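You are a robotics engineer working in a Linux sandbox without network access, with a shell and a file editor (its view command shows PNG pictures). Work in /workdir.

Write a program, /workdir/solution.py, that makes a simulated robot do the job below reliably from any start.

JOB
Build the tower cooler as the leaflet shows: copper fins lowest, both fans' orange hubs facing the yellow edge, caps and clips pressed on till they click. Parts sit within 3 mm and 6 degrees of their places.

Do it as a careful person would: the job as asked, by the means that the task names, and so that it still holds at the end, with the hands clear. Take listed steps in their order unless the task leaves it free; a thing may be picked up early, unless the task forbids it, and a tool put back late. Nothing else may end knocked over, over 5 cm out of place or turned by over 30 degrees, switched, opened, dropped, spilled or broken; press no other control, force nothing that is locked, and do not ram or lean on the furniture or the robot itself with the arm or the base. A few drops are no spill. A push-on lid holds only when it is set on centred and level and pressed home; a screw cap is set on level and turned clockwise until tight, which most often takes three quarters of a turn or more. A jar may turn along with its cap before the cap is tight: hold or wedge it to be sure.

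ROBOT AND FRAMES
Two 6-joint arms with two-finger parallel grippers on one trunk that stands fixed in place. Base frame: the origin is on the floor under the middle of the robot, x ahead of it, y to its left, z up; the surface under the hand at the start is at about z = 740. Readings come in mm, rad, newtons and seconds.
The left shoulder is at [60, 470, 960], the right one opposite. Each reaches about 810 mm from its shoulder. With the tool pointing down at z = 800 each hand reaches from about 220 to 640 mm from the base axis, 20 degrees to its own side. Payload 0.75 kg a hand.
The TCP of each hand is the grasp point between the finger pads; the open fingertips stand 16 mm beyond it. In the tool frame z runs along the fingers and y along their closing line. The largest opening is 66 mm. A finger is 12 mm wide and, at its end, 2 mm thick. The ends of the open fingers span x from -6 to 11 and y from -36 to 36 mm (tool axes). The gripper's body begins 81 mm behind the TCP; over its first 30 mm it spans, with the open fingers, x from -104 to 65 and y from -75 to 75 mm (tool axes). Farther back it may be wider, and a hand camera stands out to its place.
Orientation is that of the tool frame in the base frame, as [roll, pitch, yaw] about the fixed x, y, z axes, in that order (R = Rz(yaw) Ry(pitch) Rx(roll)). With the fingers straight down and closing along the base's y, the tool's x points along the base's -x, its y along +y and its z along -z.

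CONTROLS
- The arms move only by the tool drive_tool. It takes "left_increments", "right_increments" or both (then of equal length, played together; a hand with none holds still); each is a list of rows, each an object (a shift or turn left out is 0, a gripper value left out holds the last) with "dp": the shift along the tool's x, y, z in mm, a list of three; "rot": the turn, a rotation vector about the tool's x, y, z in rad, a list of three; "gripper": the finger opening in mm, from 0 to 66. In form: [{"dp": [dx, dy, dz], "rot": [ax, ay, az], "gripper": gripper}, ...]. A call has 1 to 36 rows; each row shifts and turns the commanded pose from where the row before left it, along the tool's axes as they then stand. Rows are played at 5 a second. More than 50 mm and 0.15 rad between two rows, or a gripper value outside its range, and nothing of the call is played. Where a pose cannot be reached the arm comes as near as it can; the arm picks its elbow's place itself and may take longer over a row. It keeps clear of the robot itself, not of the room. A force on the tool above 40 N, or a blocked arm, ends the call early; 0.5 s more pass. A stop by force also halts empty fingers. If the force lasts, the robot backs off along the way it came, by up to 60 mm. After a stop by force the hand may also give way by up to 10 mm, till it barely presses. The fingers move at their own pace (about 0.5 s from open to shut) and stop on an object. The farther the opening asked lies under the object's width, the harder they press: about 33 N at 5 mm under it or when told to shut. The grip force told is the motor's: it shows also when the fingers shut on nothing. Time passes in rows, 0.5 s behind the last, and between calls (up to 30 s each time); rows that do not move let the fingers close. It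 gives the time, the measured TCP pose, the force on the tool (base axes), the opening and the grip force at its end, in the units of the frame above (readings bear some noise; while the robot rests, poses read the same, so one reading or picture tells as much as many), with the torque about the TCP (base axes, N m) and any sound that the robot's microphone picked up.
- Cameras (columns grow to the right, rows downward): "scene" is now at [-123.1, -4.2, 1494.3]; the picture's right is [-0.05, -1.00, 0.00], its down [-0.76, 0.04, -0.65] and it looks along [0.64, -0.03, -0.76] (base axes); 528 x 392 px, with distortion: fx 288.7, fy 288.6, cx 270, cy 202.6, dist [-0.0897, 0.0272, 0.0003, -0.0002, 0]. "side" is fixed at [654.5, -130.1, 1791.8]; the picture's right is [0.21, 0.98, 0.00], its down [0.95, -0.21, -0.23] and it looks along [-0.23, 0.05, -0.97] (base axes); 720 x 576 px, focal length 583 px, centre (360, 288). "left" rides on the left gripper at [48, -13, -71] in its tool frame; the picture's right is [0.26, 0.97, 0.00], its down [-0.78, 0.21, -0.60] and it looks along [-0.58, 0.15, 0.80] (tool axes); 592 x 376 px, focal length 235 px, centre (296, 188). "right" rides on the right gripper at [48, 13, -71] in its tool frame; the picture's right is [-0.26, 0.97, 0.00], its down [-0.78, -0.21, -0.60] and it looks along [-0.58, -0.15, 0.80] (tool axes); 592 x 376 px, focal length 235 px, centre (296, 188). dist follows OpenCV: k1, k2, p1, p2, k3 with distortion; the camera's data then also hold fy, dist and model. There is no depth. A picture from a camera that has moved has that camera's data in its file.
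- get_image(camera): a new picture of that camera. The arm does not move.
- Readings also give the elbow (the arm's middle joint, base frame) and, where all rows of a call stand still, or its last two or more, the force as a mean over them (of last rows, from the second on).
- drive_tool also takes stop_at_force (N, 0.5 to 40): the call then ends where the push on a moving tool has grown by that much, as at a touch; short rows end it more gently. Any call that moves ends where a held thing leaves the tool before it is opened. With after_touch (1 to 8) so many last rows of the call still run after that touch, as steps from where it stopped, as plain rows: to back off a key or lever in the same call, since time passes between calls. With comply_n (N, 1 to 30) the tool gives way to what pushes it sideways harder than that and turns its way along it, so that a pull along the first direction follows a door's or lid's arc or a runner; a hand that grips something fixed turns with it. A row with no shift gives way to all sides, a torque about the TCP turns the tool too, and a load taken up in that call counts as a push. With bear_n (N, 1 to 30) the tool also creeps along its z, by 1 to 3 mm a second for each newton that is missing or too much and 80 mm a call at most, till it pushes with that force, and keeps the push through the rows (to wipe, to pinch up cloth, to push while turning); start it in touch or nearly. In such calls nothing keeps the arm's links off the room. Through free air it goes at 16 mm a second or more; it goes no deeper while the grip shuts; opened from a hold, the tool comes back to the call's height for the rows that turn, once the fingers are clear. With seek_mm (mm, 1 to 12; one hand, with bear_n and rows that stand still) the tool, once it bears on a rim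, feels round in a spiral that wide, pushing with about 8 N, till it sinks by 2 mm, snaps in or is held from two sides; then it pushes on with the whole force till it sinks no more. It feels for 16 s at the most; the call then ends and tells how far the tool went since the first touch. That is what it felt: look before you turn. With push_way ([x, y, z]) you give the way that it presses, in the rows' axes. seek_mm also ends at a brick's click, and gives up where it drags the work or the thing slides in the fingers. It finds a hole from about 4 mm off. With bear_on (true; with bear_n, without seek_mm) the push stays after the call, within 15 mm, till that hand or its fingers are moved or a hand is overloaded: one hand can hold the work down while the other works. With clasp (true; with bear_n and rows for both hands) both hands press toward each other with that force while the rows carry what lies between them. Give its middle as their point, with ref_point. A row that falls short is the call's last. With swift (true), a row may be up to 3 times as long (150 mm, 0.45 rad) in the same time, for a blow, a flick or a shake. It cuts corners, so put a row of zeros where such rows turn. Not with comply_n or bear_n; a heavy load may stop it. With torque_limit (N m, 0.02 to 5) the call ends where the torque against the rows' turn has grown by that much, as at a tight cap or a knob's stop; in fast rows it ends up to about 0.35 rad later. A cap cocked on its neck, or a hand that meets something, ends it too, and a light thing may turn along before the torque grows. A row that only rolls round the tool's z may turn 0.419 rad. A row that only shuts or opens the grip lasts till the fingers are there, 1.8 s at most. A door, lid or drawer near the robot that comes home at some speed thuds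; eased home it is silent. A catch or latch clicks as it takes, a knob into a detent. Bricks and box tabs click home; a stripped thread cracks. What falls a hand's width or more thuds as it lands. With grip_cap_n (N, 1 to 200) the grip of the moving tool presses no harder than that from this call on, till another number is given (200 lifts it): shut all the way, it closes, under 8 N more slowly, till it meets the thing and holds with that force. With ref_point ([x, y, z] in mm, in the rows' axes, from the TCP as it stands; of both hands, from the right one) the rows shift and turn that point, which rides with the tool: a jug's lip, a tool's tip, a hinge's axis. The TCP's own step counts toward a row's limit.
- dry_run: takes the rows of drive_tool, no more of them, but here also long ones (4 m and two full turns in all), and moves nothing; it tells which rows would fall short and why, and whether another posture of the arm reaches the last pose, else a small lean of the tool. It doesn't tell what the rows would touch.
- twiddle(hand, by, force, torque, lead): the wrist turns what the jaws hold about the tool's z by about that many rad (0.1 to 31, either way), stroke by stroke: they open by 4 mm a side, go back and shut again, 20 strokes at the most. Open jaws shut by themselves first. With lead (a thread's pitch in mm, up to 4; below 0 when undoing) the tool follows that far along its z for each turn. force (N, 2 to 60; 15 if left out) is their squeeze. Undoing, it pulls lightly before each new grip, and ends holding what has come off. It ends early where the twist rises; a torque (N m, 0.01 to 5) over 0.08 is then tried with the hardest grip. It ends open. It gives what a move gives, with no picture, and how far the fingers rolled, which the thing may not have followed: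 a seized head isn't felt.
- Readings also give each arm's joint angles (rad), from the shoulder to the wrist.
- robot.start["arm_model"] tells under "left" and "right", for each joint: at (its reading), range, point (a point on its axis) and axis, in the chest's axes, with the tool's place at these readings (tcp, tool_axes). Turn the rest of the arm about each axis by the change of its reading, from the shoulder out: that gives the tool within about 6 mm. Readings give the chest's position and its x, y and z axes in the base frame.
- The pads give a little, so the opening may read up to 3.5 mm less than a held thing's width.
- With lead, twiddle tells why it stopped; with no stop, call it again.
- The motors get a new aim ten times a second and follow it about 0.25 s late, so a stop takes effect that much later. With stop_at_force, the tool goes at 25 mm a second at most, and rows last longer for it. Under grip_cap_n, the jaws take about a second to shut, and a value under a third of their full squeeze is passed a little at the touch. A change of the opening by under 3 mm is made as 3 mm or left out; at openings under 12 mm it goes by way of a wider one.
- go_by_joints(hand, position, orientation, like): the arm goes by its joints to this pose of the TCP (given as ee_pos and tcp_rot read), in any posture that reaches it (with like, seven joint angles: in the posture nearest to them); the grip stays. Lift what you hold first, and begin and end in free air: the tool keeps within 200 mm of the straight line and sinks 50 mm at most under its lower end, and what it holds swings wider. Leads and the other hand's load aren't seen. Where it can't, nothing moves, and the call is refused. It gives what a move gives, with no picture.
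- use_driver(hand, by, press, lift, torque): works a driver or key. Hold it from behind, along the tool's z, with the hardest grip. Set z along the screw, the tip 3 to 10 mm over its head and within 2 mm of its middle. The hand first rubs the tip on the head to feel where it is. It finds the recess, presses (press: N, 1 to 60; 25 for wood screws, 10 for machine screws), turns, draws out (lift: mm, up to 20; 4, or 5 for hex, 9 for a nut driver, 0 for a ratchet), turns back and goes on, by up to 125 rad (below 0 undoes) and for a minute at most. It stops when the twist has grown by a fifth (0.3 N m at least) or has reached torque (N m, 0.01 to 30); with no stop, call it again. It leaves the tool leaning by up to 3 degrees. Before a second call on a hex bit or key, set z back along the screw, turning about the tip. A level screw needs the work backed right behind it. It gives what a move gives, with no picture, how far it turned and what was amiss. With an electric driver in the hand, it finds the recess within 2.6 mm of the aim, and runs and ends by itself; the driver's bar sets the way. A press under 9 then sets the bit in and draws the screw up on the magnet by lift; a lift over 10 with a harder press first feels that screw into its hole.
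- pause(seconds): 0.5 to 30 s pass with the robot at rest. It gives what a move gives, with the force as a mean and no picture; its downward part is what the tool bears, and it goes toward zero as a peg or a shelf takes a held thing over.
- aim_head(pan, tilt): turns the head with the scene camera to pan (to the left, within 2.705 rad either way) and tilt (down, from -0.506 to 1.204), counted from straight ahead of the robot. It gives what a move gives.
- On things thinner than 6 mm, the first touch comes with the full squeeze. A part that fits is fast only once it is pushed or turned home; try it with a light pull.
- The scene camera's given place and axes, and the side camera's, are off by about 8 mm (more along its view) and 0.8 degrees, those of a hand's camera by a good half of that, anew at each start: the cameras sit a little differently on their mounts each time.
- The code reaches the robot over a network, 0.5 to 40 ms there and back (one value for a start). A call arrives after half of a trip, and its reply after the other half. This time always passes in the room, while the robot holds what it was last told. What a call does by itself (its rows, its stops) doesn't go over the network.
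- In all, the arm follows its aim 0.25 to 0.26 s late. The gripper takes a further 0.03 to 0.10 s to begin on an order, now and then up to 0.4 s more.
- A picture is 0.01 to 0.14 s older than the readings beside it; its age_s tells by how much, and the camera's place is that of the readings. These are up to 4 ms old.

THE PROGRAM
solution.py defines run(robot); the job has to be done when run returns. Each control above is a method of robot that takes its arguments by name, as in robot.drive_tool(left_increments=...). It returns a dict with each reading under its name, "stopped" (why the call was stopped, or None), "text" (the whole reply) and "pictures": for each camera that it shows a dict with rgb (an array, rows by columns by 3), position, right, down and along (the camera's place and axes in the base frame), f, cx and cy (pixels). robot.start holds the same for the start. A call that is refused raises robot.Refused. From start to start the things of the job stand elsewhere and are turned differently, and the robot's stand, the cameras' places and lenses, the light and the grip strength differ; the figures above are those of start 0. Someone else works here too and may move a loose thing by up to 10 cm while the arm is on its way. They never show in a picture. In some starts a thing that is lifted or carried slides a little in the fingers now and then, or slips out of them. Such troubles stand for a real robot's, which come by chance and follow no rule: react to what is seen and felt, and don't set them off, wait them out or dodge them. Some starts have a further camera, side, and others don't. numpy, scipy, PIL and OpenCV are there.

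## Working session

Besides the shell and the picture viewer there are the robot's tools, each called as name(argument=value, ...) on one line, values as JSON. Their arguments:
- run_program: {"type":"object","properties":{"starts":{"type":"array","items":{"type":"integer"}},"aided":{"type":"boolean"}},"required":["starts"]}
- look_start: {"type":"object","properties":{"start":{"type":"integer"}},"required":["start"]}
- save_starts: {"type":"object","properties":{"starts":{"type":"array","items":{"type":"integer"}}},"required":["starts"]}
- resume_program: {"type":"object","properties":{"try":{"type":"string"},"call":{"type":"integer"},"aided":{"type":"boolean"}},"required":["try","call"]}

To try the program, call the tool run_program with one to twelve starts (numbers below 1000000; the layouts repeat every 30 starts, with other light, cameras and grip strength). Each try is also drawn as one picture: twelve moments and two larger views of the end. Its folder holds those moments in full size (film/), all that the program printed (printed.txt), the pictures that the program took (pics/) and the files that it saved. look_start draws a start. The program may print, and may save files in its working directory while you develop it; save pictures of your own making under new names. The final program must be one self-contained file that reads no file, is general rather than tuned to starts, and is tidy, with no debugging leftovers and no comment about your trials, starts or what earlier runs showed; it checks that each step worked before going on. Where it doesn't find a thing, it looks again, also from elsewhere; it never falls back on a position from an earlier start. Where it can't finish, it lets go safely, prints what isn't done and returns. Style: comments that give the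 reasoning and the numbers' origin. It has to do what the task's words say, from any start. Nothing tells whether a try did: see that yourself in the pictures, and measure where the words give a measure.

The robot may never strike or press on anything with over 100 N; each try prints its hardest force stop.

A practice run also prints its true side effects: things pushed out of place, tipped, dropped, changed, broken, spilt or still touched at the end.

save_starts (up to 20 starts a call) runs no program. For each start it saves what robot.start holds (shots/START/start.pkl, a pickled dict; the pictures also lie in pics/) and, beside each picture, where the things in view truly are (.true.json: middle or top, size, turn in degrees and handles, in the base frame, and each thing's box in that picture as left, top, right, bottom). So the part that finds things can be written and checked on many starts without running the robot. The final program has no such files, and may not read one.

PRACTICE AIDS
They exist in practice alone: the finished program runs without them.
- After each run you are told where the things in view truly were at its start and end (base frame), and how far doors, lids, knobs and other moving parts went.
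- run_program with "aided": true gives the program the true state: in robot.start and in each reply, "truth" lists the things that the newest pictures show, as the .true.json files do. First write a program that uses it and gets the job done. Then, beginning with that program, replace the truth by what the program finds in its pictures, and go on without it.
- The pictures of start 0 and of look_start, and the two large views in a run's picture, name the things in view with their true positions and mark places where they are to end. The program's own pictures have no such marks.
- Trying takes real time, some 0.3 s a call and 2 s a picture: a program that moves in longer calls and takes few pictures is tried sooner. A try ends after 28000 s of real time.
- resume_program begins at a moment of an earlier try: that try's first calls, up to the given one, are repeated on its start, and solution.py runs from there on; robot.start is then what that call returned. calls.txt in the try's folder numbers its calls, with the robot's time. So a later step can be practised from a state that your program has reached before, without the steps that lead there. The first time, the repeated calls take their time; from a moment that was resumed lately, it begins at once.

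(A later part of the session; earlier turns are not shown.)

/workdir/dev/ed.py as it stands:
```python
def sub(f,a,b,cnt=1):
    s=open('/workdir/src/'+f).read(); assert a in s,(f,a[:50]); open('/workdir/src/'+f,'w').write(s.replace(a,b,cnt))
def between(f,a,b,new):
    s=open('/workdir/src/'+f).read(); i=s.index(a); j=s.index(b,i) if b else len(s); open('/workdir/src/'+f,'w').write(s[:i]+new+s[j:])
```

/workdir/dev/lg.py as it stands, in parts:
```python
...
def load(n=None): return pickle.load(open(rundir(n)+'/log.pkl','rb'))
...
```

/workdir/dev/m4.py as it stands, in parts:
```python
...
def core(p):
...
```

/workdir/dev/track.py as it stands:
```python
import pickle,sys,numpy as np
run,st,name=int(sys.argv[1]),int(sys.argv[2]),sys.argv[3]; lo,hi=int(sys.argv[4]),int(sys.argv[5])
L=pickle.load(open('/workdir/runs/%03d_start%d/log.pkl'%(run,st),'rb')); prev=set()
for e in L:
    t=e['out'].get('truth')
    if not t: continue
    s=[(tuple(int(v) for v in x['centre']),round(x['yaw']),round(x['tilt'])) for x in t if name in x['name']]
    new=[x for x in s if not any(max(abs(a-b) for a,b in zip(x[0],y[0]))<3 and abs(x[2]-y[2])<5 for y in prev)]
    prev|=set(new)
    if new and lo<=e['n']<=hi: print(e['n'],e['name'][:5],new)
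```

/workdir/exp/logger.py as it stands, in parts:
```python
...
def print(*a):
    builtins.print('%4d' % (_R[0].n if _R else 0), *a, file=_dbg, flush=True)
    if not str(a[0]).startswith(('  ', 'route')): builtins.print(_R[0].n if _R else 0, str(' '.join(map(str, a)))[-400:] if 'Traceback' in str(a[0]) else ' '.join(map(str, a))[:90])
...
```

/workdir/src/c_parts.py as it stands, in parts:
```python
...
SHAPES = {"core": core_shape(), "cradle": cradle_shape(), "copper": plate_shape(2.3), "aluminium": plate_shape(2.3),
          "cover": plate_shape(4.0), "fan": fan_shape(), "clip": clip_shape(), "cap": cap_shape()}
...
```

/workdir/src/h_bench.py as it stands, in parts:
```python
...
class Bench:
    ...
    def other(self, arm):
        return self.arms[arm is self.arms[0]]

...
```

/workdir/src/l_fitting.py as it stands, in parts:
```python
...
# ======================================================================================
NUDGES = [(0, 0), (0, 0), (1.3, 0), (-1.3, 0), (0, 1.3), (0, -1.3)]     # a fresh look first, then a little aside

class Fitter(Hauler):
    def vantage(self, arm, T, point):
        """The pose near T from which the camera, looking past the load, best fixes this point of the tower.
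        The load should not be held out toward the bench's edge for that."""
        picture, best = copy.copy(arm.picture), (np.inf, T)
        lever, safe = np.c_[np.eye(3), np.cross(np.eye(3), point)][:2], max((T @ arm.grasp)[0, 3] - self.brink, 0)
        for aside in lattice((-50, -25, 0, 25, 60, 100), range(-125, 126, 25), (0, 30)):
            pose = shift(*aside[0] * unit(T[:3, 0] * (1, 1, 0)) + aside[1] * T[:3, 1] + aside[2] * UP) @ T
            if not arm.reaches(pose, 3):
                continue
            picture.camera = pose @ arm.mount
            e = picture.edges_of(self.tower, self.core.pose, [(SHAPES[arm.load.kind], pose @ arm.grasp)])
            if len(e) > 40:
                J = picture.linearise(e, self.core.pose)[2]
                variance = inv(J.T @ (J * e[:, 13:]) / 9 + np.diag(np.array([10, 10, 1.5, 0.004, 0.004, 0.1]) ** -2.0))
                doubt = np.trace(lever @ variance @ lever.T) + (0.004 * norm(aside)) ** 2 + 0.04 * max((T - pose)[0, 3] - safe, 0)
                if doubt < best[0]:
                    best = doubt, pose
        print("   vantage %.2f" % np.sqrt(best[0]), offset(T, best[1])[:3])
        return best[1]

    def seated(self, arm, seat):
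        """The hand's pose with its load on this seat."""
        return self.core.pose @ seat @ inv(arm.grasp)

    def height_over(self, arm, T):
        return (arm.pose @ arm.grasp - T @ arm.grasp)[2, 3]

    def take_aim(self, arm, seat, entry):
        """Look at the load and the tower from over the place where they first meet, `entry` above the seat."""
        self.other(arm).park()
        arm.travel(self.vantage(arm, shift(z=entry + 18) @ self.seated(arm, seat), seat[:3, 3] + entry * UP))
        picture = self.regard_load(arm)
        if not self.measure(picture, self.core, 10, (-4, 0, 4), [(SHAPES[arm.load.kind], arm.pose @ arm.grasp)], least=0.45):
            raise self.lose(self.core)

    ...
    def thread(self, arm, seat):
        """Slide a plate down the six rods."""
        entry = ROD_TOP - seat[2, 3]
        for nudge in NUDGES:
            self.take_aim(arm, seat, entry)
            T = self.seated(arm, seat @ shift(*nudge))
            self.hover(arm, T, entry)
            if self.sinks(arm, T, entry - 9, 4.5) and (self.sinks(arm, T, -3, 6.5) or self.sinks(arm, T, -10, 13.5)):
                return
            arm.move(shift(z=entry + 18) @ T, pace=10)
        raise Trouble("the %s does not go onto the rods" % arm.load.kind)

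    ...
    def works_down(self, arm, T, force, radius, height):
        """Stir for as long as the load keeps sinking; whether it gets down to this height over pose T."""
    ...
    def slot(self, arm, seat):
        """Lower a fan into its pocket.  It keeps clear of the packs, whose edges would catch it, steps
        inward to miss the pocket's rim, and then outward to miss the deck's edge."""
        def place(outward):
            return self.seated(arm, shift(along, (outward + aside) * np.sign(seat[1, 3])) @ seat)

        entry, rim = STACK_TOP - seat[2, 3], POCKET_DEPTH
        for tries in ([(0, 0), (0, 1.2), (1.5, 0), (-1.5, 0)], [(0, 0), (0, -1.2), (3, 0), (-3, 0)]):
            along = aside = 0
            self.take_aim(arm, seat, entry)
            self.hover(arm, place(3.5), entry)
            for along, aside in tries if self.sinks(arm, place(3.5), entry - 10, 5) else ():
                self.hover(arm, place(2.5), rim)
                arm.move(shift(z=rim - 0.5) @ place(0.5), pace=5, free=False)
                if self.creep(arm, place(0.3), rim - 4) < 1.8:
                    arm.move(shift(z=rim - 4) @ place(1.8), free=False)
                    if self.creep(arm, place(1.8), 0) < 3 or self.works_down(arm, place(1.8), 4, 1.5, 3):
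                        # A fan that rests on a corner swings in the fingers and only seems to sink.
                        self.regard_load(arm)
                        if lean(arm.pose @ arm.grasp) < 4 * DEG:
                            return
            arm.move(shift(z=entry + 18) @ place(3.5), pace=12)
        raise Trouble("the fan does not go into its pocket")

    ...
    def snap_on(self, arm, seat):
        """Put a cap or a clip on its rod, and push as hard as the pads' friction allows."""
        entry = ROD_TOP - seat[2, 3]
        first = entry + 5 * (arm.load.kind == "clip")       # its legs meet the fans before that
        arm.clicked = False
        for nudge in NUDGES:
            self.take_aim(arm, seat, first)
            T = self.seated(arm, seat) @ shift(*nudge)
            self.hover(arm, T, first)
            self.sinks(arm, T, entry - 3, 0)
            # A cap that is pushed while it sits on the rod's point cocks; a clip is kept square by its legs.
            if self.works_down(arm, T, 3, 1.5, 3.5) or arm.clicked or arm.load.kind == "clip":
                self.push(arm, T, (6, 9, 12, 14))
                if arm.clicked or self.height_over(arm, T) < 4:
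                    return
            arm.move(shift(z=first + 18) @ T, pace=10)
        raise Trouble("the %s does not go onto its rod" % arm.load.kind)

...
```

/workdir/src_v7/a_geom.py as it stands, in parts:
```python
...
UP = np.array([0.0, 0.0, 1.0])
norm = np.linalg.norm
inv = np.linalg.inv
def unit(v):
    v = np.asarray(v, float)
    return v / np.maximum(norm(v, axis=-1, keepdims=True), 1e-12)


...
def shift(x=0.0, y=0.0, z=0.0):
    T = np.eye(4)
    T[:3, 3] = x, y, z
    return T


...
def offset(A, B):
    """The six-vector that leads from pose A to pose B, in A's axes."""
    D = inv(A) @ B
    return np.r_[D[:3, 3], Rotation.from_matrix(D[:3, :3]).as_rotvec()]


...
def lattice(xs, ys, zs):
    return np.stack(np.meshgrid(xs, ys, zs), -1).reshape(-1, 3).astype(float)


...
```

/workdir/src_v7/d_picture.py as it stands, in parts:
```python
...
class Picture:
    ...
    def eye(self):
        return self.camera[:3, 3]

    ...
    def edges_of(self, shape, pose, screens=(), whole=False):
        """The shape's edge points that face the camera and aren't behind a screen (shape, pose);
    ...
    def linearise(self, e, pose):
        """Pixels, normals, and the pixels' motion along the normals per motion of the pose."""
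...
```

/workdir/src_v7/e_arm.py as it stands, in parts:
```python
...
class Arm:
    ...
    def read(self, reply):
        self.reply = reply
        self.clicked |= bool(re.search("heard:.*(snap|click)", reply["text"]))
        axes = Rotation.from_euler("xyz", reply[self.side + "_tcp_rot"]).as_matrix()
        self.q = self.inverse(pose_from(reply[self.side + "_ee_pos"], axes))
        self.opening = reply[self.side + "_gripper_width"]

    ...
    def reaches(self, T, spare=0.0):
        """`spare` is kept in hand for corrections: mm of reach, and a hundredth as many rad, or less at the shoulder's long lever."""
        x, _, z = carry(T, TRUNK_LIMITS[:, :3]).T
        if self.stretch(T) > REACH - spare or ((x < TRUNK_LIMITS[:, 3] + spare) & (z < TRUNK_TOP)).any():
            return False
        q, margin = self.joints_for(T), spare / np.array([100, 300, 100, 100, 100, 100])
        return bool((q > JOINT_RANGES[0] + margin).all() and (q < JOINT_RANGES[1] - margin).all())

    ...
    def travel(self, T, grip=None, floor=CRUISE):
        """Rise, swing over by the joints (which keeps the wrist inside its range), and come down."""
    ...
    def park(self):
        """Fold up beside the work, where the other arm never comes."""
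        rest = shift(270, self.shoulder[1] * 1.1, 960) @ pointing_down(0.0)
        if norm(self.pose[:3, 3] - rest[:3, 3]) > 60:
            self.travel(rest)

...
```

```bash
cd /workdir; for s in 41 43 44 47 32; do echo == $s; grep -B7 -A3 "core is not where" runs/052_start$s/debug.txt | cut -c1-170; done; python3 dev/track.py 52 41 "cooler core" 90 140;  python3 dev/track.py 52 44 "cooler core" 90 140
```

```text
== 41
 104    measure core 0.84 564 [ 2.5   2.46  0.69  0.2   0.08 -0.32] [0.92 0.79 0.75]
 106    measure core 0.82 345 [-0.89 -0.08 -0.4  -0.03  0.03  0.13] [0.33 0.57 0.58]
 110    pick core left pitch 40 skew 0 miss [-1.29 -1.14  0.76] width 39.7 39 33.1
 114    hauled -50 [-31.  39.   0.] lift 8 width 39.7
 117    measure core 0.83 337 [ 2.65 -1.25  0.05  0.05  0.01  0.81] [0.33 0.57 0.58]
 117 route 199 -> 78 [('r', array([345.,   4.]))]
 120    measure core 0.18 451 [12.06 -2.71 -0.75  0.23 -0.01  0.46] [0.17 0.29 0.25]
 120 Once more, as the core is not where it was.
 130    examine core [436.88  -7.88 793.74] 0 [[(0.77, True), (0.77, False)], [(0.82, True)], [(0.8, True)]] 0.0
 130 route 562 -> 95 [('l', array([381.,  63.])), ('r', array([345.,   3.]))]
 133    measure core 0.83 551 [ 1.19  2.23 -0.03 -0.2  -0.   -0.07] [0.92 0.79 0.75]
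== 43
 112    pick cap right pitch 0 skew 0 miss [0.83 0.84 0.9 ] width 11.2 12 20.0
 114    load cap 0.79 32 [ 0.24  0.01 -0.36 -0.04 -0.66  0.  ]
 116    load cap 0.84 32 [-0.02 -0.02  0.22  0.04  0.29  0.01]
 118    put miss [-1.33  0.21 -0.18]
 122    heights [0.76, 0.76, 0.47] 0
 122    measure cap 0.76 77 [ 0.39 -0.16 -0.11 -0.11 -0.21  0.02] 
 125    measure core 0.39 523 [  8.27 -16.33   1.69  -0.01  -0.36   0.71] [0.25 0.21 0.58]
 125 Once more, as the core is not where it was.
 131    examine core [414.41  29.09 793.09] 0 [[(0.8, True), (0.8, False)], [], [(0.74, True)]] 0.0
 135    examine core [414.13  29.33 793.56] 0 [[(0.8, True), (0.8, False)], [], [(0.74, True)], [(0.69, True)], [(0.75, True)]] 0.0
 135 route 307 -> 43 [('l', array([377.,  76.])), ('r', array([336.,   7.]))]
== 44
  92    measure cover 0.92 181 [ 0.88 -0.06  0.21  0.    0.19 -0.17] [1.   0.83]
  94    measure core 0.79 531 [ 0.25  0.24 -1.45 -0.15 -0.27  0.17] [0.67 0.71 0.75]
  96    measure core 0.77 325 [ 0.67 -0.27  0.56 -0.02 -0.1  -0.34] [0.67 0.57 0.58]
 100    pick core right pitch 40 skew 0 miss [-0.54 -0.22 -0.59] width 39.8 39 30.2
 104    hauled -29 [-20. -20.   0.] lift 8 width 39.8
 107    measure core 0.79 292 [-3.01  0.59  0.32  0.06  0.06 -1.94] [0.58 0.5  0.58]
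 110    measure core 0.38 435 [ -6.14 -13.65   0.79  -0.06   0.42  -6.72] [0.58 0.36 0.75]
 110 Once more, as the core is not where it was.
 117    examine core [413.23 -73.75 794.1 ] 0 [[(0.8, False), (0.81, True)], [(0.72, True)], [(0.77, True)]] 0.0
 117 route 200 -> 115 [('l', array([381., -23.]))]
 120    measure core 0.9 627 [ 1.5  -1.04 -1.03 -0.58 -0.08 -0.22] [1.   0.86 0.75]
== 47
  95    measure fan 0.85 358 [ 0.53  0.1  -0.53  0.03 -0.11 -0.29] [0.82 0.49]
  97    measure core 0.81 529 [ 0.27  0.82 -0.75 -0.17 -0.25  0.34] [0.92 0.71 0.75]
  99    measure core 0.81 319 [ 0.63  0.2   0.06  0.04 -0.04 -0.2 ] [0.67 0.5  0.58]
 104    pick core right pitch 50 skew 0 miss [ 1.1  -0.48  1.19] width 39.9 39 20.0
 108    hauled -50 [-20. -47.   0.] lift 9 width 39.9
 111    measure core 0.46 378 [-11.51   9.27   0.48   0.5    0.24  11.28] [0.67 0.5  0.5 ]
 111    measure core 0.45 502 [-33.22  -6.45   1.13   0.24   0.51  -7.  ] [0.83 0.43 0.25]
 111 Once more, as the core is not where it was.
 119    examine core [485.2   43.02 795.08] 0 [[(0.67, True), (0.67, False)], [], [(0.69, True)]] 0.0
 123    examine core [485.17  43.06 795.13] 0 [[(0.67, True), (0.67, False)], [], [(0.69, True)], [], [(0.66, True)]] 0.0
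 127    examine core [485.09  43.04 795.49] 0 [[(0.67, True), (0.67, False)], [], [(0.69, True)], [], [(0.66, True)], [(0.68, True)], [(0.68, True)]] 0.0
== 32
  95    pick clip right pitch 0 skew 0 miss [ 1.55 -0.31  0.21] width 8.9 9.3 27.0
  97    load clip 0.76 196 [-0.63 -0.1  -0.15  0.92  0.49 -0.36]
  99    load clip 0.73 194 [ 0.04 -0.03  0.12 -0.2  -0.09  0.04]
 101    put miss [0.67 0.29 0.42]
 105    measure clip 0.8 279 [-0.3  -0.04 -0.35 -0.04  0.13 -0.07] [1.   0.78]
 107    measure core 0.85 624 [-0.2   0.13 -0.05 -0.05 -0.   -0.05] [1.   0.86 0.75]
 109    measure core 0.15 471 [-1.2  -1.31  0.17 -0.06 -0.02  0.96] [0.33 0.   0.58]
 109 Once more, as the core is not where it was.
 117    examine core [495.58  -6.9  795.62] 0 [[(0.74, False), (0.74, True)], [(0.85, True)], [(0.79, True)]] 0.0
 117 route 2400 -> 110 [('l', array([421.,  74.])), ('r', array([361., -17.]))]
 120    measure core 0.82 591 [-0.17 -0.88  1.02  0.42  0.16  0.12] [0.92 0.93 0.75]
96 drive [((405, 34, 796), -94, 0)]
97 drive [((401, 28, 796), -94, 0)]
112 drive [((371, 62, 796), -93, 0)]
113 drive [((369, 65, 796), -93, 0)]
119 drive [((420, 1, 796), -93, 0)]
121 drive [((427, -7, 796), -93, 0)]
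102 drive [((463, -74, 796), -90, 0)]
103 drive [((459, -77, 796), -91, 0)]
109 drive [((435, -78, 796), -91, 0)]
111 drive [((416, -79, 796), -91, 0)]
128 drive [((402, -58, 796), -88, 0)]
```

```bash
cd /workdir; awk '$1>=395 && $1<=520' runs/052_start41/debug.txt | cut -c1-150 | head -90
```

```text
 398    pick cap right pitch 22 skew 0 miss [ 1.73 -0.72  1.77] width 10.7 12 33.5
 400    load cap 0.87 25 [ 0.01  0.04 -0.    0.03  0.44 -0.02]
 402    load cap 0.87 25 [ 0.07 -0.   -0.08  0.04  0.02 -0.03]
 404    put miss [ 0.35 -0.89 -0.48]
 408    heights [0.81, 0.81, 0.32] 0
 408    measure cap 0.81 68 [-0.12  0.25 -0.06 -0.02  0.25 -0.  ] 
 410    measure cover 0.97 205 [ 1.22 -0.53 -0.6   0.04 -0.02  0.16] [1. 1.]
 412    measure cover 0.94 205 [ 0.64 -0.62  0.08  0.05 -0.06 -0.01] [1. 1.]
 416    pick cover right pitch 22 skew 0 miss [-1.16 -0.4  -0.93] width 42.9 44.1 33.2
 418    load cover 0.9 186 [-0.46 -0.06  0.07 -0.06  0.16  0.23]
 418    vantage 1.07 [ 55.56 -24.95 -22.65]
 420    load cover 0.89 186 [ 0.03  0.01 -0.03 -0.04 -0.01  0.01]
 420    measure core 0.64 122 [-2.34 -1.67  1.38 -0.12  0.03  0.44] [0.08 0.07 0.58]
 427    hover h 2 miss [-0.62 -0.47  1.22]
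 428    sinks to 8.3: 16.0 [-5.95 -1.92  0.02 -0.45 -0.03] False
 429    vantage 1.07 [ 55.55 -24.88 -22.67]
 431    load cover 0.91 187 [-0.16 -0.03 -0.39  0.13  0.83 -0.16]
 431    measure core 0.61 117 [ 0.05 -0.09  0.02  0.04 -0.02  0.32] [0.   0.07 0.42]
 438    hover h 2 miss [-0.4  -0.09  1.2 ]
 439    sinks to 8.3: 17.0 [-8.74  0.41  0.07 -0.78 -0.19] False
 440    vantage 1.08 [ 55.23 -24.95 -23.46]
 442    load cover 0.91 187 [-0.06 -0.02 -0.12 -0.05  0.65 -0.03]
 442    measure core 0.66 115 [ 0.16 -0.08  0.06  0.02  0.01 -0.1 ] [0.   0.07 0.5 ]
 449    hover h 2 miss [ 0.49 -0.42  1.49]
 450    sinks to 8.3: 15.3 [-4.96 -1.97  0.05 -0.12  0.48] False
 451    vantage 1.09 [ 54.95 -24.94 -24.09]
 453    load cover 0.89 187 [-0.02  0.   -0.01 -0.    0.02 -0.  ]
 453    measure core 0.62 114 [ 0.01 -0.19 -0.37 -0.06  0.    0.2 ] [0.   0.07 0.42]
 460    hover h 2 miss [-0.38 -0.33  0.91]
 461    sinks to 8.3: 15.4 [-7.15 -1.01  0.01 -0.17 -0.09] False
 462    vantage 1.09 [ 54.94 -24.91 -24.11]
 464    load cover 0.89 187 [-0.05  0.    0.   -0.    0.   -0.01]
 464    measure core 0.58 116 [-0.03  0.08 -0.04 -0.05  0.01 -0.08] [0.   0.07 0.42]
 468    hover h 6 miss [0.13 0.07 6.21]
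 469    sinks to 8.3: 17.5 [-9.75 -1.38  0.44 -0.88  0.07] False
 470    vantage 1.09 [ 54.94 -24.89 -24.13]
 472    load cover 0.89 184 [-0.11  0.01 -0.1  -0.01  0.8   0.03]
 472    measure core 0.6 112 [-0.17 -0.09  0.03  0.05 -0.01  0.09] [0.   0.07 0.42]
 478    hover h 3 miss [0.35 0.19 2.62]
 479    sinks to 8.3: 16.3 [-6.92 -0.9  -0.06 -0.29  0.1 ] False
 480 Once more, as the cover does not go onto the rods.
 483    load cover 0.88 185 [-0.09 -0.01 -0.05  0.05  0.1  -0.07]
 485    put miss [-1.02  1.09 -1.44]
 489    measure cover 0.94 205 [-0.03  0.06 -1.48 -0.07  0.07  0.53] [1.   0.94]
 491    measure cover 0.96 204 [-1.    1.08  0.66  0.06 -0.01  0.15] [1. 1.]
 493    measure cover 0.89 203 [ 0.49  0.17 -0.23 -0.    0.06  0.  ] [1.   0.97]
 497    pick cover right pitch 0 skew 0 miss [-0.75  0.52 -0.62] width 42.9 44.1 32.8
 499    load cover 0.8 185 [-0.31 -0.08  0.54  0.01 -0.03  0.14]
 499    vantage 0.94 [ 25. -25.  -0.]
 501    load cover 0.78 185 [-0.    0.    0.01  0.26 -0.09  0.12]
 501    measure core 0.81 121 [ 2.4   0.61  1.28 -0.09 -0.07 -0.97] [0.08 0.14 0.17]
 508    hover h 2 miss [ 0.18 -0.07  0.34]
 509    sinks to 8.3: 11.2 [-0.76  0.36 -0.03 -0.38  0.01] False
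 510    sinks to -3.0: -0.4 [-0.51 -0.68  0.08 -0.16  0.04] False
 513    measure core 0.82 198 [-0.08  0.02 -0.79  0.03 -0.15 -0.13] [0.17 0.14 0.42]
 513    over_seat cover 0.98 101 0 [ 0.46 -0.5  -0.05  0.25 -0.36 -0.07]
 513    near [ 0.46 -0.5  -0.05  0.25 -0.36 -0.07]
 513   STEP 8 cap
 515    heights [0.73, 0.73, 0.63] 0
 515    measure cap 0.73 77 [ 0.24  0.55 -0.    0.02 -0.04 -0.  ] 
 517    heights [0.79, 0.79, 0.45] 0
 517    measure cap 0.79 76 [ 0.13  0.01 -0.03  0.05 -0.19  0.01] 
```

```bash
cd /workdir; awk '$1>=365 && $1<=485' runs/052_start30/debug.txt | grep -v "load\|heights" | cut -c1-130 | head -75; awk '$1>=655 && $1<=700' runs/052_start30/debug.txt | cut -c1-150 | head -30; awk '$1>=52 && $1<=108' runs/052_start43/debug.txt | grep -v survey | cut -c1-150 | head -40
```

```text
 369    hover h 2 miss [ 0.02 -1.29  1.48]
 370    sinks to 5.0: 6.6 [-1.29 -0.2   0.16 -0.44  0.1 ] False
 371    stir 6.6 -> 4.0 [ 0.49 -0.03] [1.8, 2.6, -2.0] False
 372    stir 4.0 -> 1.4 [0.59 0.17] [3.3, 3.4, -1.3] False
 373    heard: snap
 373    push 6 [ 1.1   0.47 -0.21] [1.7, 3.7, 8.6] 10.9 True
 375   STEP 10 cap
 377    measure cap 0.83 78 [ 2.2  -0.51 -0.03  0.02 -0.09 -0.  ] 
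 379    measure cap 0.87 77 [-0.07 -0.52  0.    0.02  0.17  0.01] 
 383    pick cap right pitch 0 skew 0 miss [-2.22  0.8  -1.13] width 10.9 12 32.0
 385    vantage 0.71 [25.   -0.   -0.19]
 387    LOAD cap 0.88 34 [-0.83  0.19  1.45  0.06  0.68 -0.05]
 387    LOAD cap 0.95 33 [-1.63  0.43  3.42  0.01  0.22 -0.13]
 387    measure core 0.8 424 [-1.66  0.92  0.47 -0.1   0.12  0.17] [0.   0.14 0.67]
 391    hover h 6 miss [-0.03  0.21  6.78]
 392    sinks to 5.0: 10.3 [-0.44 -0.18  0.02 -0.27  0.1 ] False
 393    stir 10.3 -> 4.3 [-1.36 -2.35] [0.2, 0.0, -1.5] False
 394    stir 4.3 -> 3.7 [-0.75 -1.65] [2.6, 3.1, 5.5] False
 395    stir 3.7 -> 3.7 [-0.64 -1.66] [2.5, 3.1, 6.0] False
 396    vantage 0.70 [25.    0.   -0.29]
 398    measure core 0.79 412 [ 1.27 -1.24 -0.03 -0.19 -0.21 -0.05] [0.   0.21 0.58]
 402    hover h 6 miss [-0.44 -0.18  4.9 ]
 403    sinks to 5.0: 7.7 [ 0.24 -0.07 -0.15  0.2   0.06] False
 404    stir 7.7 -> 4.0 [-0.44 -0.99] [3.3, 4.9, 1.6] False
 405    stir 4.0 -> 4.0 [-0.23 -0.7 ] [2.0, 3.1, 3.6] False
 406    stir 4.0 -> 4.0 [-0.43 -0.6 ] [1.9, 3.5, 4.0] False
 407    vantage 0.70 [25.    0.   -0.27]
 409    measure core 0.81 413 [-0.28  0.12 -0.09  0.01  0.03  0.05] [0.   0.14 0.58]
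 416    hover h 2 miss [-0.51 -0.37  2.5 ]
 417    sinks to 5.0: 8.9 [-0.44  0.14 -0.02 -0.24  0.06] False
 418    stir 8.9 -> 6.1 [ 0.09 -0.85] [3.8, 4.9, -0.1] False
 419    stir 6.1 -> 4.1 [-0.11 -0.45] [3.3, 5.4, 2.1] False
 420    stir 4.1 -> 4.1 [-0.11 -0.54] [4.3, 5.2, 3.2] False
 421    stir 4.1 -> 4.1 [0.19 0.05] [4.4, 5.3, 3.7] False
 422    vantage 0.71 [25.    0.   -0.31]
 424    measure core 0.81 413 [ 0.27  0.2   0.03  0.01 -0.02 -0.04] [0.   0.21 0.58]
 431    hover h 2 miss [-0.62 -0.28  3.7 ]
 432    sinks to 5.0: 4.1 [ 2.08  0.    0.04  0.44 -0.03] False
 433    stir 4.1 -> 4.1 [-1.47 -1.81] [1.8, -0.2, 2.6] False
 434    stir 4.1 -> 4.0 [-1.27 -1.61] [1.5, 1.4, 4.1] False
 435    vantage 0.70 [25.   0.  -0.3]
 437    measure core 0.8 412 [-0.07 -0.2  -0.14 -0.   -0.01  0.03] [0.   0.14 0.58]
 442    hover h 4.5 miss [ 0.12 -0.36  3.41]
 443    sinks to 5.0: 10.5 [-2.04  0.08  0.04 -0.64 -0.07] False
 444    stir 10.5 -> 10.5 [0.56 0.57] [2.5, 3.9, 3.9] False
 445    stir 10.5 -> 10.5 [0.67 1.16] [3.5, 5.4, 5.3] False
 446    vantage 0.71 [25.   -0.   -0.35]
 448    measure core 0.8 419 [-0.18 -0.2  -0.03 -0.02  0.02 -0.02] [0.   0.21 0.58]
 453    hover h 4.5 miss [-0.04  0.    3.74]
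 454    sinks to 5.0: 9.3 [ 0.02  0.35 -0.1  -0.04 -0.  ] False
 455    stir 9.3 -> 4.7 [-1.94 -0.95] [2.8, 3.9, -1.9] False
 456    stir 4.7 -> 4.4 [-1.33 -0.36] [3.1, 5.0, 2.8] False
 457    stir 4.4 -> 4.3 [-1.03 -0.36] [3.3, 5.3, 4.6] False
 458 Once more, as the cap does not go onto its rod.
 463    put miss [0.62 0.41 2.43]
 467    measure cap 0.87 77 [ 1.23 -0.52  0.1  -0.02  0.34 -0.01] 
 469    measure cap 0.82 77 [-0.3   0.6   0.01  0.11 -0.06  0.02] 
 471    measure cap 0.83 77 [ 0.13 -0.21  0.03  0.05 -0.13  0.02] 
 475    pick cap right pitch 0 skew 0 miss [-0.71  0.11 -0.26] width 10.9 12 32.7
 477    vantage 0.70 [ 25.   -25.     0.03]
 479    measure core 0.8 452 [ 0.28  0.19  0.64  0.04  0.03 -0.05] [0.   0.14 0.58]
 655    measure clip 0.86 178 [-0.35 -0.03 -0.01 -0.09  0.01  0.07] [1.   0.89]
 659    pick clip right pitch 0 skew 0 miss [-0.27 -1.24  0.37] width 23.6 24 31.6
 661    load clip 0.8 147 [-0.14 -0.28 -0.26 -0.21 -0.08 -0.12]
 664    load clip 0.75 147 [-0.16  0.11  0.44  0.63  0.09  0.14]
 666    put miss [ 1.23  1.02 -1.24]
 670    measure clip 0.88 180 [ 2.94  0.21  1.16 -0.05  0.03  0.14] [1.   0.83]
 673    measure clip 0.87 196 [-2.49  1.6   0.98 -0.15  0.03 -0.19] [0.9  0.89]
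 675    measure clip 0.77 147 [-0.06  0.38  0.1  -0.18 -0.   -0.02] [0.8  0.72]
 677 Once more, as the left arm fell short.
 680    measure clip 0.84 188 [ 0.6  -0.42 -0.14 -0.03  0.01  0.02] [1.   0.83]
 682    measure clip 0.76 286 [ 0.56  0.54 -0.27  0.64 -0.12  0.27] [1.   0.78]
 686    pick clip left pitch 0 skew 0 miss [ 0.69 -0.39 -0.41] width 8.8 9.3 32.1
 688    load clip 0.66 69 [-0.76 -0.04 -0.92 -1.15  0.03  0.16]
 688    meeting left [380.   0. 950.] -120.00000000000004 45.0
 690    load clip 0.7 70 [ 0.07  0.29  0.96  2.12 -0.32  0.12]
 692    sees 0.92 145 [-3.29  0.9  -3.22 -0.26 -0.2  -0.24]
 694    sees 0.89 209 [ 0.2   0.57  0.25  0.04 -0.35  0.14]
 700    took [ 0.57  1.45  0.22 -0.15  0.17 -0.09] 9.0
  58   STEP 0 cradle
  58 route 306 -> 126 [('l', array([418.,  71.])), ('r', array([352., -29.])), ('l', array([332.,   5.]))]
  59 Once more, as the right arm cannot reach a pose.
  59 route 306 -> 126 [('l', array([418.,  71.])), ('r', array([352., -29.])), ('l', array([332.,   5.]))]
  61    measure cover 0.96 194 [ 2.62 -1.71 -2.77 -0.01 -0.06 -0.04] [1. 1.]
  63    measure cover 0.88 189 [-0.08 -0.09  0.17 -0.04 -0.   -0.07] [1.   0.92]
  67    pick cover right pitch -10 skew 0 miss [-0.68  0.35 -0.32] width 43.1 44.1 20.1
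  69    load cover 0.79 160 [-0.13  0.04  0.5  -0.37 -0.19  0.1 ]
  71    load cover 0.78 160 [-0.12 -0.    0.    0.31  0.08 -0.09]
  73    put miss [ 0.68 -0.69 -0.81]
  77    measure cover 0.92 191 [ 0.18 -0.64 -0.51 -0.   -0.08  0.42] [1.   0.92]
  79    measure clip 0.85 288 [ 1.45  0.4  -1.45  0.2   0.02  0.02] [1. 1.]
  81    measure clip 0.78 176 [ 0.01  0.25 -0.25  0.09 -0.02  0.12] [1.   0.89]
  85    pick clip right pitch 0 skew 0 miss [ 0.73 -0.53  0.51] width 23.6 24 19.6
  87    load clip 0.75 147 [-0.29  0.04 -0.06 -0.14 -0.18  0.13]
  89    load clip 0.76 147 [ 0.1  -0.01  0.02  0.03 -0.05  0.05]
  91    put miss [-1.21  1.42 -0.73]
  95    measure clip 0.74 172 [ 0.67  0.32  0.85 -0.37 -0.01  0.04] [1.   0.89]
  97    heights [0.56, 0.56, 0.45] 0
  97    measure cap 0.56 78 [ 1.78 -1.91 -0.07 -0.01  0.04  0.  ] 
  99    heights [0.74, 0.73, 0.39] 0
  99    measure cap 0.74 77 [ 0.4   0.1  -0.14  0.02  0.16  0.05] 
 103 Once more, as the fingers met something beside the cap.
 104 route 306 -> 76 [('l', array([418.,  71.])), ('r', array([352., -29.])), ('l', array([332.,   5.]))]
 106    heights [0.54, 0.54, 0.43] 0
 106    measure cap 0.54 77 [ 0.27  0.1  -0.02  0.04 -0.18  0.  ] 
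 108    heights [0.81, 0.81, 0.48] 0
 108    measure cap 0.81 78 [ 0.01  0.1   0.04 -0.19 -0.05 -0.01] 
```

```bash
cd /workdir; cat > /tmp/e.py <<'E'
exec(open('/workdir/dev/ed.py').read())
between('l_fitting.py','    def vantage(self','    def seated(self','''    def vantages(self, arm, T, point):
        """Up to three different poses near T, the best first, from which the camera fixes this point of the
        tower as it looks past the load.  The load should not be held out toward the bench's edge for that."""
        picture, options = copy.copy(arm.picture), [(np.inf, T)]
        lever, safe = np.c_[np.eye(3), np.cross(np.eye(3), point)][:2], max((T @ arm.grasp)[0, 3] - self.brink, 0)
        for aside in lattice((-50, -25, 0, 25, 60, 100), range(-125, 126, 25), (0, 30)):
            pose = shift(*aside[0] * unit(T[:3, 0] * (1, 1, 0)) + aside[1] * T[:3, 1] + aside[2] * UP) @ T
            if not arm.reaches(pose, 3):
                continue
            picture.camera = pose @ arm.mount
            e = picture.edges_of(self.tower, self.core.pose, [(SHAPES[arm.load.kind], pose @ arm.grasp)])
            if len(e) > 40:
                J = picture.linearise(e, self.core.pose)[2]
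                variance = inv(J.T @ (J * e[:, 13:]) / 9 + np.diag(np.array([10, 10, 1.5, 0.004, 0.004, 0.1]) ** -2.0))
                doubt = np.trace(lever @ variance @ lever.T) + (0.004 * norm(aside)) ** 2
                options.append((doubt + 0.04 * max((T - pose)[0, 3] - safe, 0), pose))
        chosen = []
        for doubt, pose in sorted(options, key=lambda option: option[0]):
            if len(chosen) < 3 and all(norm((pose - other)[:2, 3]) > 45 for other in chosen):
                chosen.append(pose)
                print("   vantage %.2f" % np.sqrt(doubt), offset(T, pose)[:3])
        return chosen

''')
sub('l_fitting.py','''    def take_aim(self, arm, seat, entry):
        """Look at the load and the tower from over the place where they first meet, `entry` above the seat."""
        self.other(arm).park()
        arm.travel(self.vantage(arm, shift(z=entry + 18) @ self.seated(arm, seat), seat[:3, 3] + entry * UP))
''','''    def take_aim(self, arm, seat, entry, attempt):
        """Look at the load and the tower from over the place where they first meet, `entry` above the seat.
        The same view would give the same error again, so the next attempt takes another."""
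        poses = self.vantages(arm, shift(z=entry + 18) @ self.seated(arm, seat), seat[:3, 3] + entry * UP)
        self.other(arm).park()
        arm.travel(poses[attempt % len(poses)])
''')
sub('l_fitting.py','''        for nudge in NUDGES:
            self.take_aim(arm, seat, entry)''','''        for attempt, nudge in enumerate(NUDGES):
            self.take_aim(arm, seat, entry, attempt)''')
sub('l_fitting.py','''        for nudge in NUDGES:
            self.take_aim(arm, seat, first)''','''        for attempt, nudge in enumerate(NUDGES):
            self.take_aim(arm, seat, first, attempt)''')
sub('l_fitting.py','''        for tries in ([(0, 0), (0, 1.2), (1.5, 0), (-1.5, 0)], [(0, 0), (0, -1.2), (3, 0), (-3, 0)]):
            along = aside = 0
            self.take_aim(arm, seat, entry)''','''        for attempt, tries in enumerate(([(0, 0), (0, 1.2), (1.5, 0), (-1.5, 0)], [(0, 0), (0, -1.2), (3, 0), (-3, 0)])):
            along = aside = 0
            self.take_aim(arm, seat, entry, attempt)''')
sub('l_fitting.py','''            if self.works_down(arm, T, 3, 1.5, 3.5) or arm.clicked or arm.load.kind == "clip":''',
'''            if self.works_down(arm, T, 3, 1.5, 3.5) or self.height_over(arm, T) < 5 or arm.clicked or arm.load.kind == "clip":''')
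sub('l_fitting.py','NUDGES = [(0, 0), (0, 0), (1.3, 0), (-1.3, 0), (0, 1.3), (0, -1.3)]     # a fresh look first, then a little aside',
'NUDGES = [(0, 0)] * 3 + [(1.3, 0), (-1.3, 0), (0, 1.3), (0, -1.3)]      # fresh looks first, then a little aside')
E
python3 /tmp/e.py; cat dev/ed.py; cat dev/seatstat.py | head -30; python3 dev/seatstat.py 52 2>&1 | tail -30 | cut -c1-200; cat src/a_geom.py src/b_shape.py
```

```text
def sub(f,a,b,cnt=1):
    s=open('/workdir/src/'+f).read(); assert a in s,(f,a[:50]); open('/workdir/src/'+f,'w').write(s.replace(a,b,cnt))
def between(f,a,b,new):
    s=open('/workdir/src/'+f).read(); i=s.index(a); j=s.index(b,i) if b else len(s); open('/workdir/src/'+f,'w').write(s[:i]+new+s[j:])
import glob,re,sys,collections,numpy as np
S=collections.defaultdict(list); K=collections.defaultdict(list)
for f in sorted(sum((glob.glob('/workdir/runs/%03d_*/debug.txt'%int(r)) for r in sys.argv[1:]),[])):
    for l in open(f):
        m=re.match(r'\s*(\d+)\s+over_seat (\w+) (\S+) (\d+) (\d+) \[(.*)\]',l)
        if m: S[m[2]].append((f.split('/')[-2],int(m[1]),float(m[3]),int(m[5]),np.array(m[6].split(),float)))
        m=re.match(r'\s*(\d+)\s+sinks to -3.0: (\S+)',l)
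        if m: K['s'].append((float(m[2]),f.split('/')[-2],int(m[1])))
for k,v in S.items():
    z=np.array([x[4][2] for x in v]); print(k,len(v),'z pct',np.percentile(z,[0,2,10,50,90,98,100]).round(1),'share',np.percentile([x[2] for x in v],[0,5,50]).round(2))
    for x in v:
        if (abs(x[4][2])>2 or x[2]<0.65) and x[0]!='048_start21': print('    ',x[:4],x[4])
s=sorted(K['s']); print(np.percentile([x[0] for x in s],[0,2,10,50,90,98,100])); print(s[:14])
cradle 12 z pct [-0.7 -0.7 -0.6 -0.1  0.2  0.3  0.4] share [0.81 0.82 0.86]
copper 24 z pct [0.2 0.3 0.4 0.6 1.7 2.  2.2] share [0.86 0.86 0.95]
     ('052_start32', 313, 0.86, 0) [ 0.49  0.28  2.22 -0.07 -1.07  0.36]
aluminium 48 z pct [0.5 0.6 0.6 1.  1.5 1.6 2. ] share [0.64 0.76 0.86]
     ('052_start32', 360, 0.64, 0) [ 0.8   0.2   1.99  1.16  2.19 -0.19]
cover 12 z pct [-0.9 -0.8 -0.3 -0.   0.1  0.2  0.3] share [0.86 0.87 0.94]
fan 24 z pct [-1.  -0.8 -0.6  0.   1.   1.2  1.2] share [0.7  0.72 0.84]
clip 7 z pct [0.4 0.4 0.5 1.6 2.  2.4 2.5] share [0.75 0.76 0.86]
     ('052_start46', 542, 0.87, 0) [ 0.36  1.74  2.52  1.55 -2.73  0.38]
[-2.3  -1.15 -0.6   0.5   1.2   1.66  2.6 ]
[(-2.3, '052_start40', 331), (-1.6, '052_start47', 469), (-1.1, '052_start40', 400), (-1.1, '052_start43', 436), (-1.0, '052_start40', 376), (-0.8, '052_start47', 403), (-0.7, '052_start40', 262), (-0
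import collections
import contextlib
import copy
import functools
import itertools
import re

import cv2
import numpy as np
from scipy.spatial import cKDTree
from scipy.spatial.transform import Rotation

# ======================================================================================
# Geometry.  Lengths are in mm, angles in rad, and a pose is a 4 x 4 matrix.
# ======================================================================================
DEG = np.pi / 180
UP = np.array([0.0, 0.0, 1.0])
norm = np.linalg.norm
inv = np.linalg.inv


def unit(v):
    v = np.asarray(v, float)
    return v / np.maximum(norm(v, axis=-1, keepdims=True), 1e-12)


def wrap(a, period=2 * np.pi):
    return (a + period / 2) % period - period / 2


def shift(x=0.0, y=0.0, z=0.0):
    T = np.eye(4)
    T[:3, 3] = x, y, z
    return T


def turn(x=0.0, y=0.0, z=0.0):
    """The pose turned by this rotation vector."""
    T = np.eye(4)
    T[:3, :3] = cv2.Rodrigues(np.array([x, y, z], float))[0]
    return T


def step(v):
    """The pose for a six-vector: a shift, then a rotation vector."""
    return shift(*v[:3]) @ turn(*v[3:])


def offset(A, B):
    """The six-vector that leads from pose A to pose B, in A's axes."""
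    D = inv(A) @ B
    return np.r_[D[:3, 3], Rotation.from_matrix(D[:3, :3]).as_rotvec()]


def carry(T, points):
    return np.asarray(points, float) @ T[:3, :3].T + T[:3, 3]


def prior_in(axes, spread, point=(0, 0, 0)):
    """The information matrix for a pose that may shift and turn by these six deviations along other
    axes than its own, and about another point (both given in its own frame)."""
    M = np.block([[axes.T, axes.T @ np.cross(point, np.eye(3))], [np.zeros((3, 3)), axes.T]])
    return M.T @ np.diag(np.asarray(spread, float) ** -2) @ M


def lattice(xs, ys, zs):
    return np.stack(np.meshgrid(xs, ys, zs), -1).reshape(-1, 3).astype(float)


def heading(T, axis=0):
    return np.arctan2(T[1, axis], T[0, axis])


def level_axis(T):
    """A pose's y axis, unless that is steep; else its x axis."""
    return int(abs(T[2, 1]) < 0.7)


def lean(T):
    """The angle between a pose's z axis and the vertical."""
    return np.arccos(np.clip(T[2, 2], -1, 1))


def level(T, z=None):
    """The same place and heading, standing upright (and at height z, if given)."""
    return shift(T[0, 3], T[1, 3], T[2, 3] if z is None else z) @ turn(z=heading(T))


# ======================================================================================
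# Shapes: convex solids, and points on their edges to look for in pictures.
# ======================================================================================
def rectangle(x0, x1, y0, y1, radius=0.0):
    if not radius:
        return np.array([[x1, y0], [x1, y1], [x0, y1], [x0, y0]], float)
    a = np.linspace(-90, 0, 4) * DEG
    corners = rectangle(x0 + radius, x1 - radius, y0 + radius, y1 - radius)
    return np.vstack([c + radius * np.c_[np.cos(a + k * np.pi / 2), np.sin(a + k * np.pi / 2)]
                      for k, c in enumerate(corners)])


def circle(x, y, radius, sides=20):
    a = np.arange(sides) * 2 * np.pi / sides
    return np.c_[x + radius * np.cos(a), y + radius * np.sin(a)]


class Shape:
    """A union of convex solids.  Each edge point has a place, a tangent, the normals of its
    two faces, a flag for a crease (else it shows only as an outline) and a weight."""

    def __init__(self, spacing=2.5):
        self.spacing = spacing
        self.solids = []
        self.edges = np.zeros((0, 14))

    def line(self, a, b, n1, n2, crease=True, weight=1.0):
        length = norm(b - a)
        n = int(length / self.spacing + 0.77) or 1
        at = a + np.outer((np.arange(n) + 0.5) / n, b - a)
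        rest = np.r_[unit(b - a), n1, n2, crease, weight * min(1.0, 2 * length / n / self.spacing)]
        if weight:
            self.edges = np.vstack([self.edges, np.c_[at, np.tile(rest, (n, 1))]])

    def prism(self, outline, z0, z1, top=None, frame=np.eye(4), weights=(1.0, 1.0, 1.0)):
        """A solid between two anticlockwise outlines; weights: lower rim, sides, upper rim."""
        n = len(outline)
        low = carry(frame, np.c_[outline, np.full(n, z0)])
        high = carry(frame, np.c_[outline if top is None else top, np.full(n, z1)])
        up = frame[:3, 2]
        sides = unit(np.cross(np.roll(low, -1, 0) - low, high - low))
        for i in range(n):
            j = (i + 1) % n
            self.line(low[i], low[j], sides[i], -up, weight=weights[0])
            self.line(low[i], high[i], sides[i - 1], sides[i], sides[i - 1] @ sides[i] < 0.8, weights[1])
            self.line(high[i], high[j], sides[i], up, weight=weights[2])
        normals = np.vstack([sides, up, -up])
        self.solids.append((normals, (normals * np.vstack([low, high[0], low[0]])).sum(1), np.vstack([low, high])))
        return self

    def mark(self, outline, z, frame=np.eye(4), weight=1.0):
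        """The rim of a hole or of a painted patch on a flat face."""
        at = carry(frame, np.c_[outline, np.full(len(outline), z)])
        for a, b in zip(at, np.roll(at, -1, 0)):
            self.line(a, b, frame[:3, 2], frame[:3, 2], weight=weight)
        return self

    def add(self, other, T=np.eye(4), weight=1.0):
        R = T[:3, :3]
        if weight:
            e = other.edges.copy()
            e[:, :12] = (e[:, :12].reshape(-1, 4, 3) @ R.T).reshape(-1, 12)
            e[:, :3] += T[:3, 3]
            e[:, 13] *= weight
            self.edges = np.vstack([self.edges, e])
        for normals, levels, corners in other.solids:
            self.solids.append((normals @ R.T, levels + normals @ R.T @ T[:3, 3], carry(T, corners)))
        return self

    def hides(self, eye, points, margin=-0.15):
        """Which points have a solid between them and the eye (solids grown by margin)."""
        hidden = np.zeros(len(points), bool)
        rays = points - eye
        for normals, levels, _ in self.solids:
            rate = rays @ normals.T
            t = (levels + margin - normals @ eye) / np.where(np.abs(rate) < 1e-9, 1e-9, rate)
            enter = np.where(rate < 0, t, 0).max(1)
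            leave = np.where(rate >= 0, t, 1).min(1)
            hidden |= enter < leave
        return hidden

    def depth(self, points):
        """About how far each point lies inside the shape; negative outside."""
        return np.max([(levels - points @ normals.T).min(1) for normals, levels, _ in self.solids], axis=0)

    def seen_from(self, eye):
        e = self.edges
        front1 = ((eye - e[:, :3]) * e[:, 6:9]).sum(1) > 0
        front2 = ((eye - e[:, :3]) * e[:, 9:12]).sum(1) > 0
        e = e[(front1 != front2) | (front1 & (e[:, 12] > 0))]
        return e[~self.hides(eye, e[:, :3])]
```

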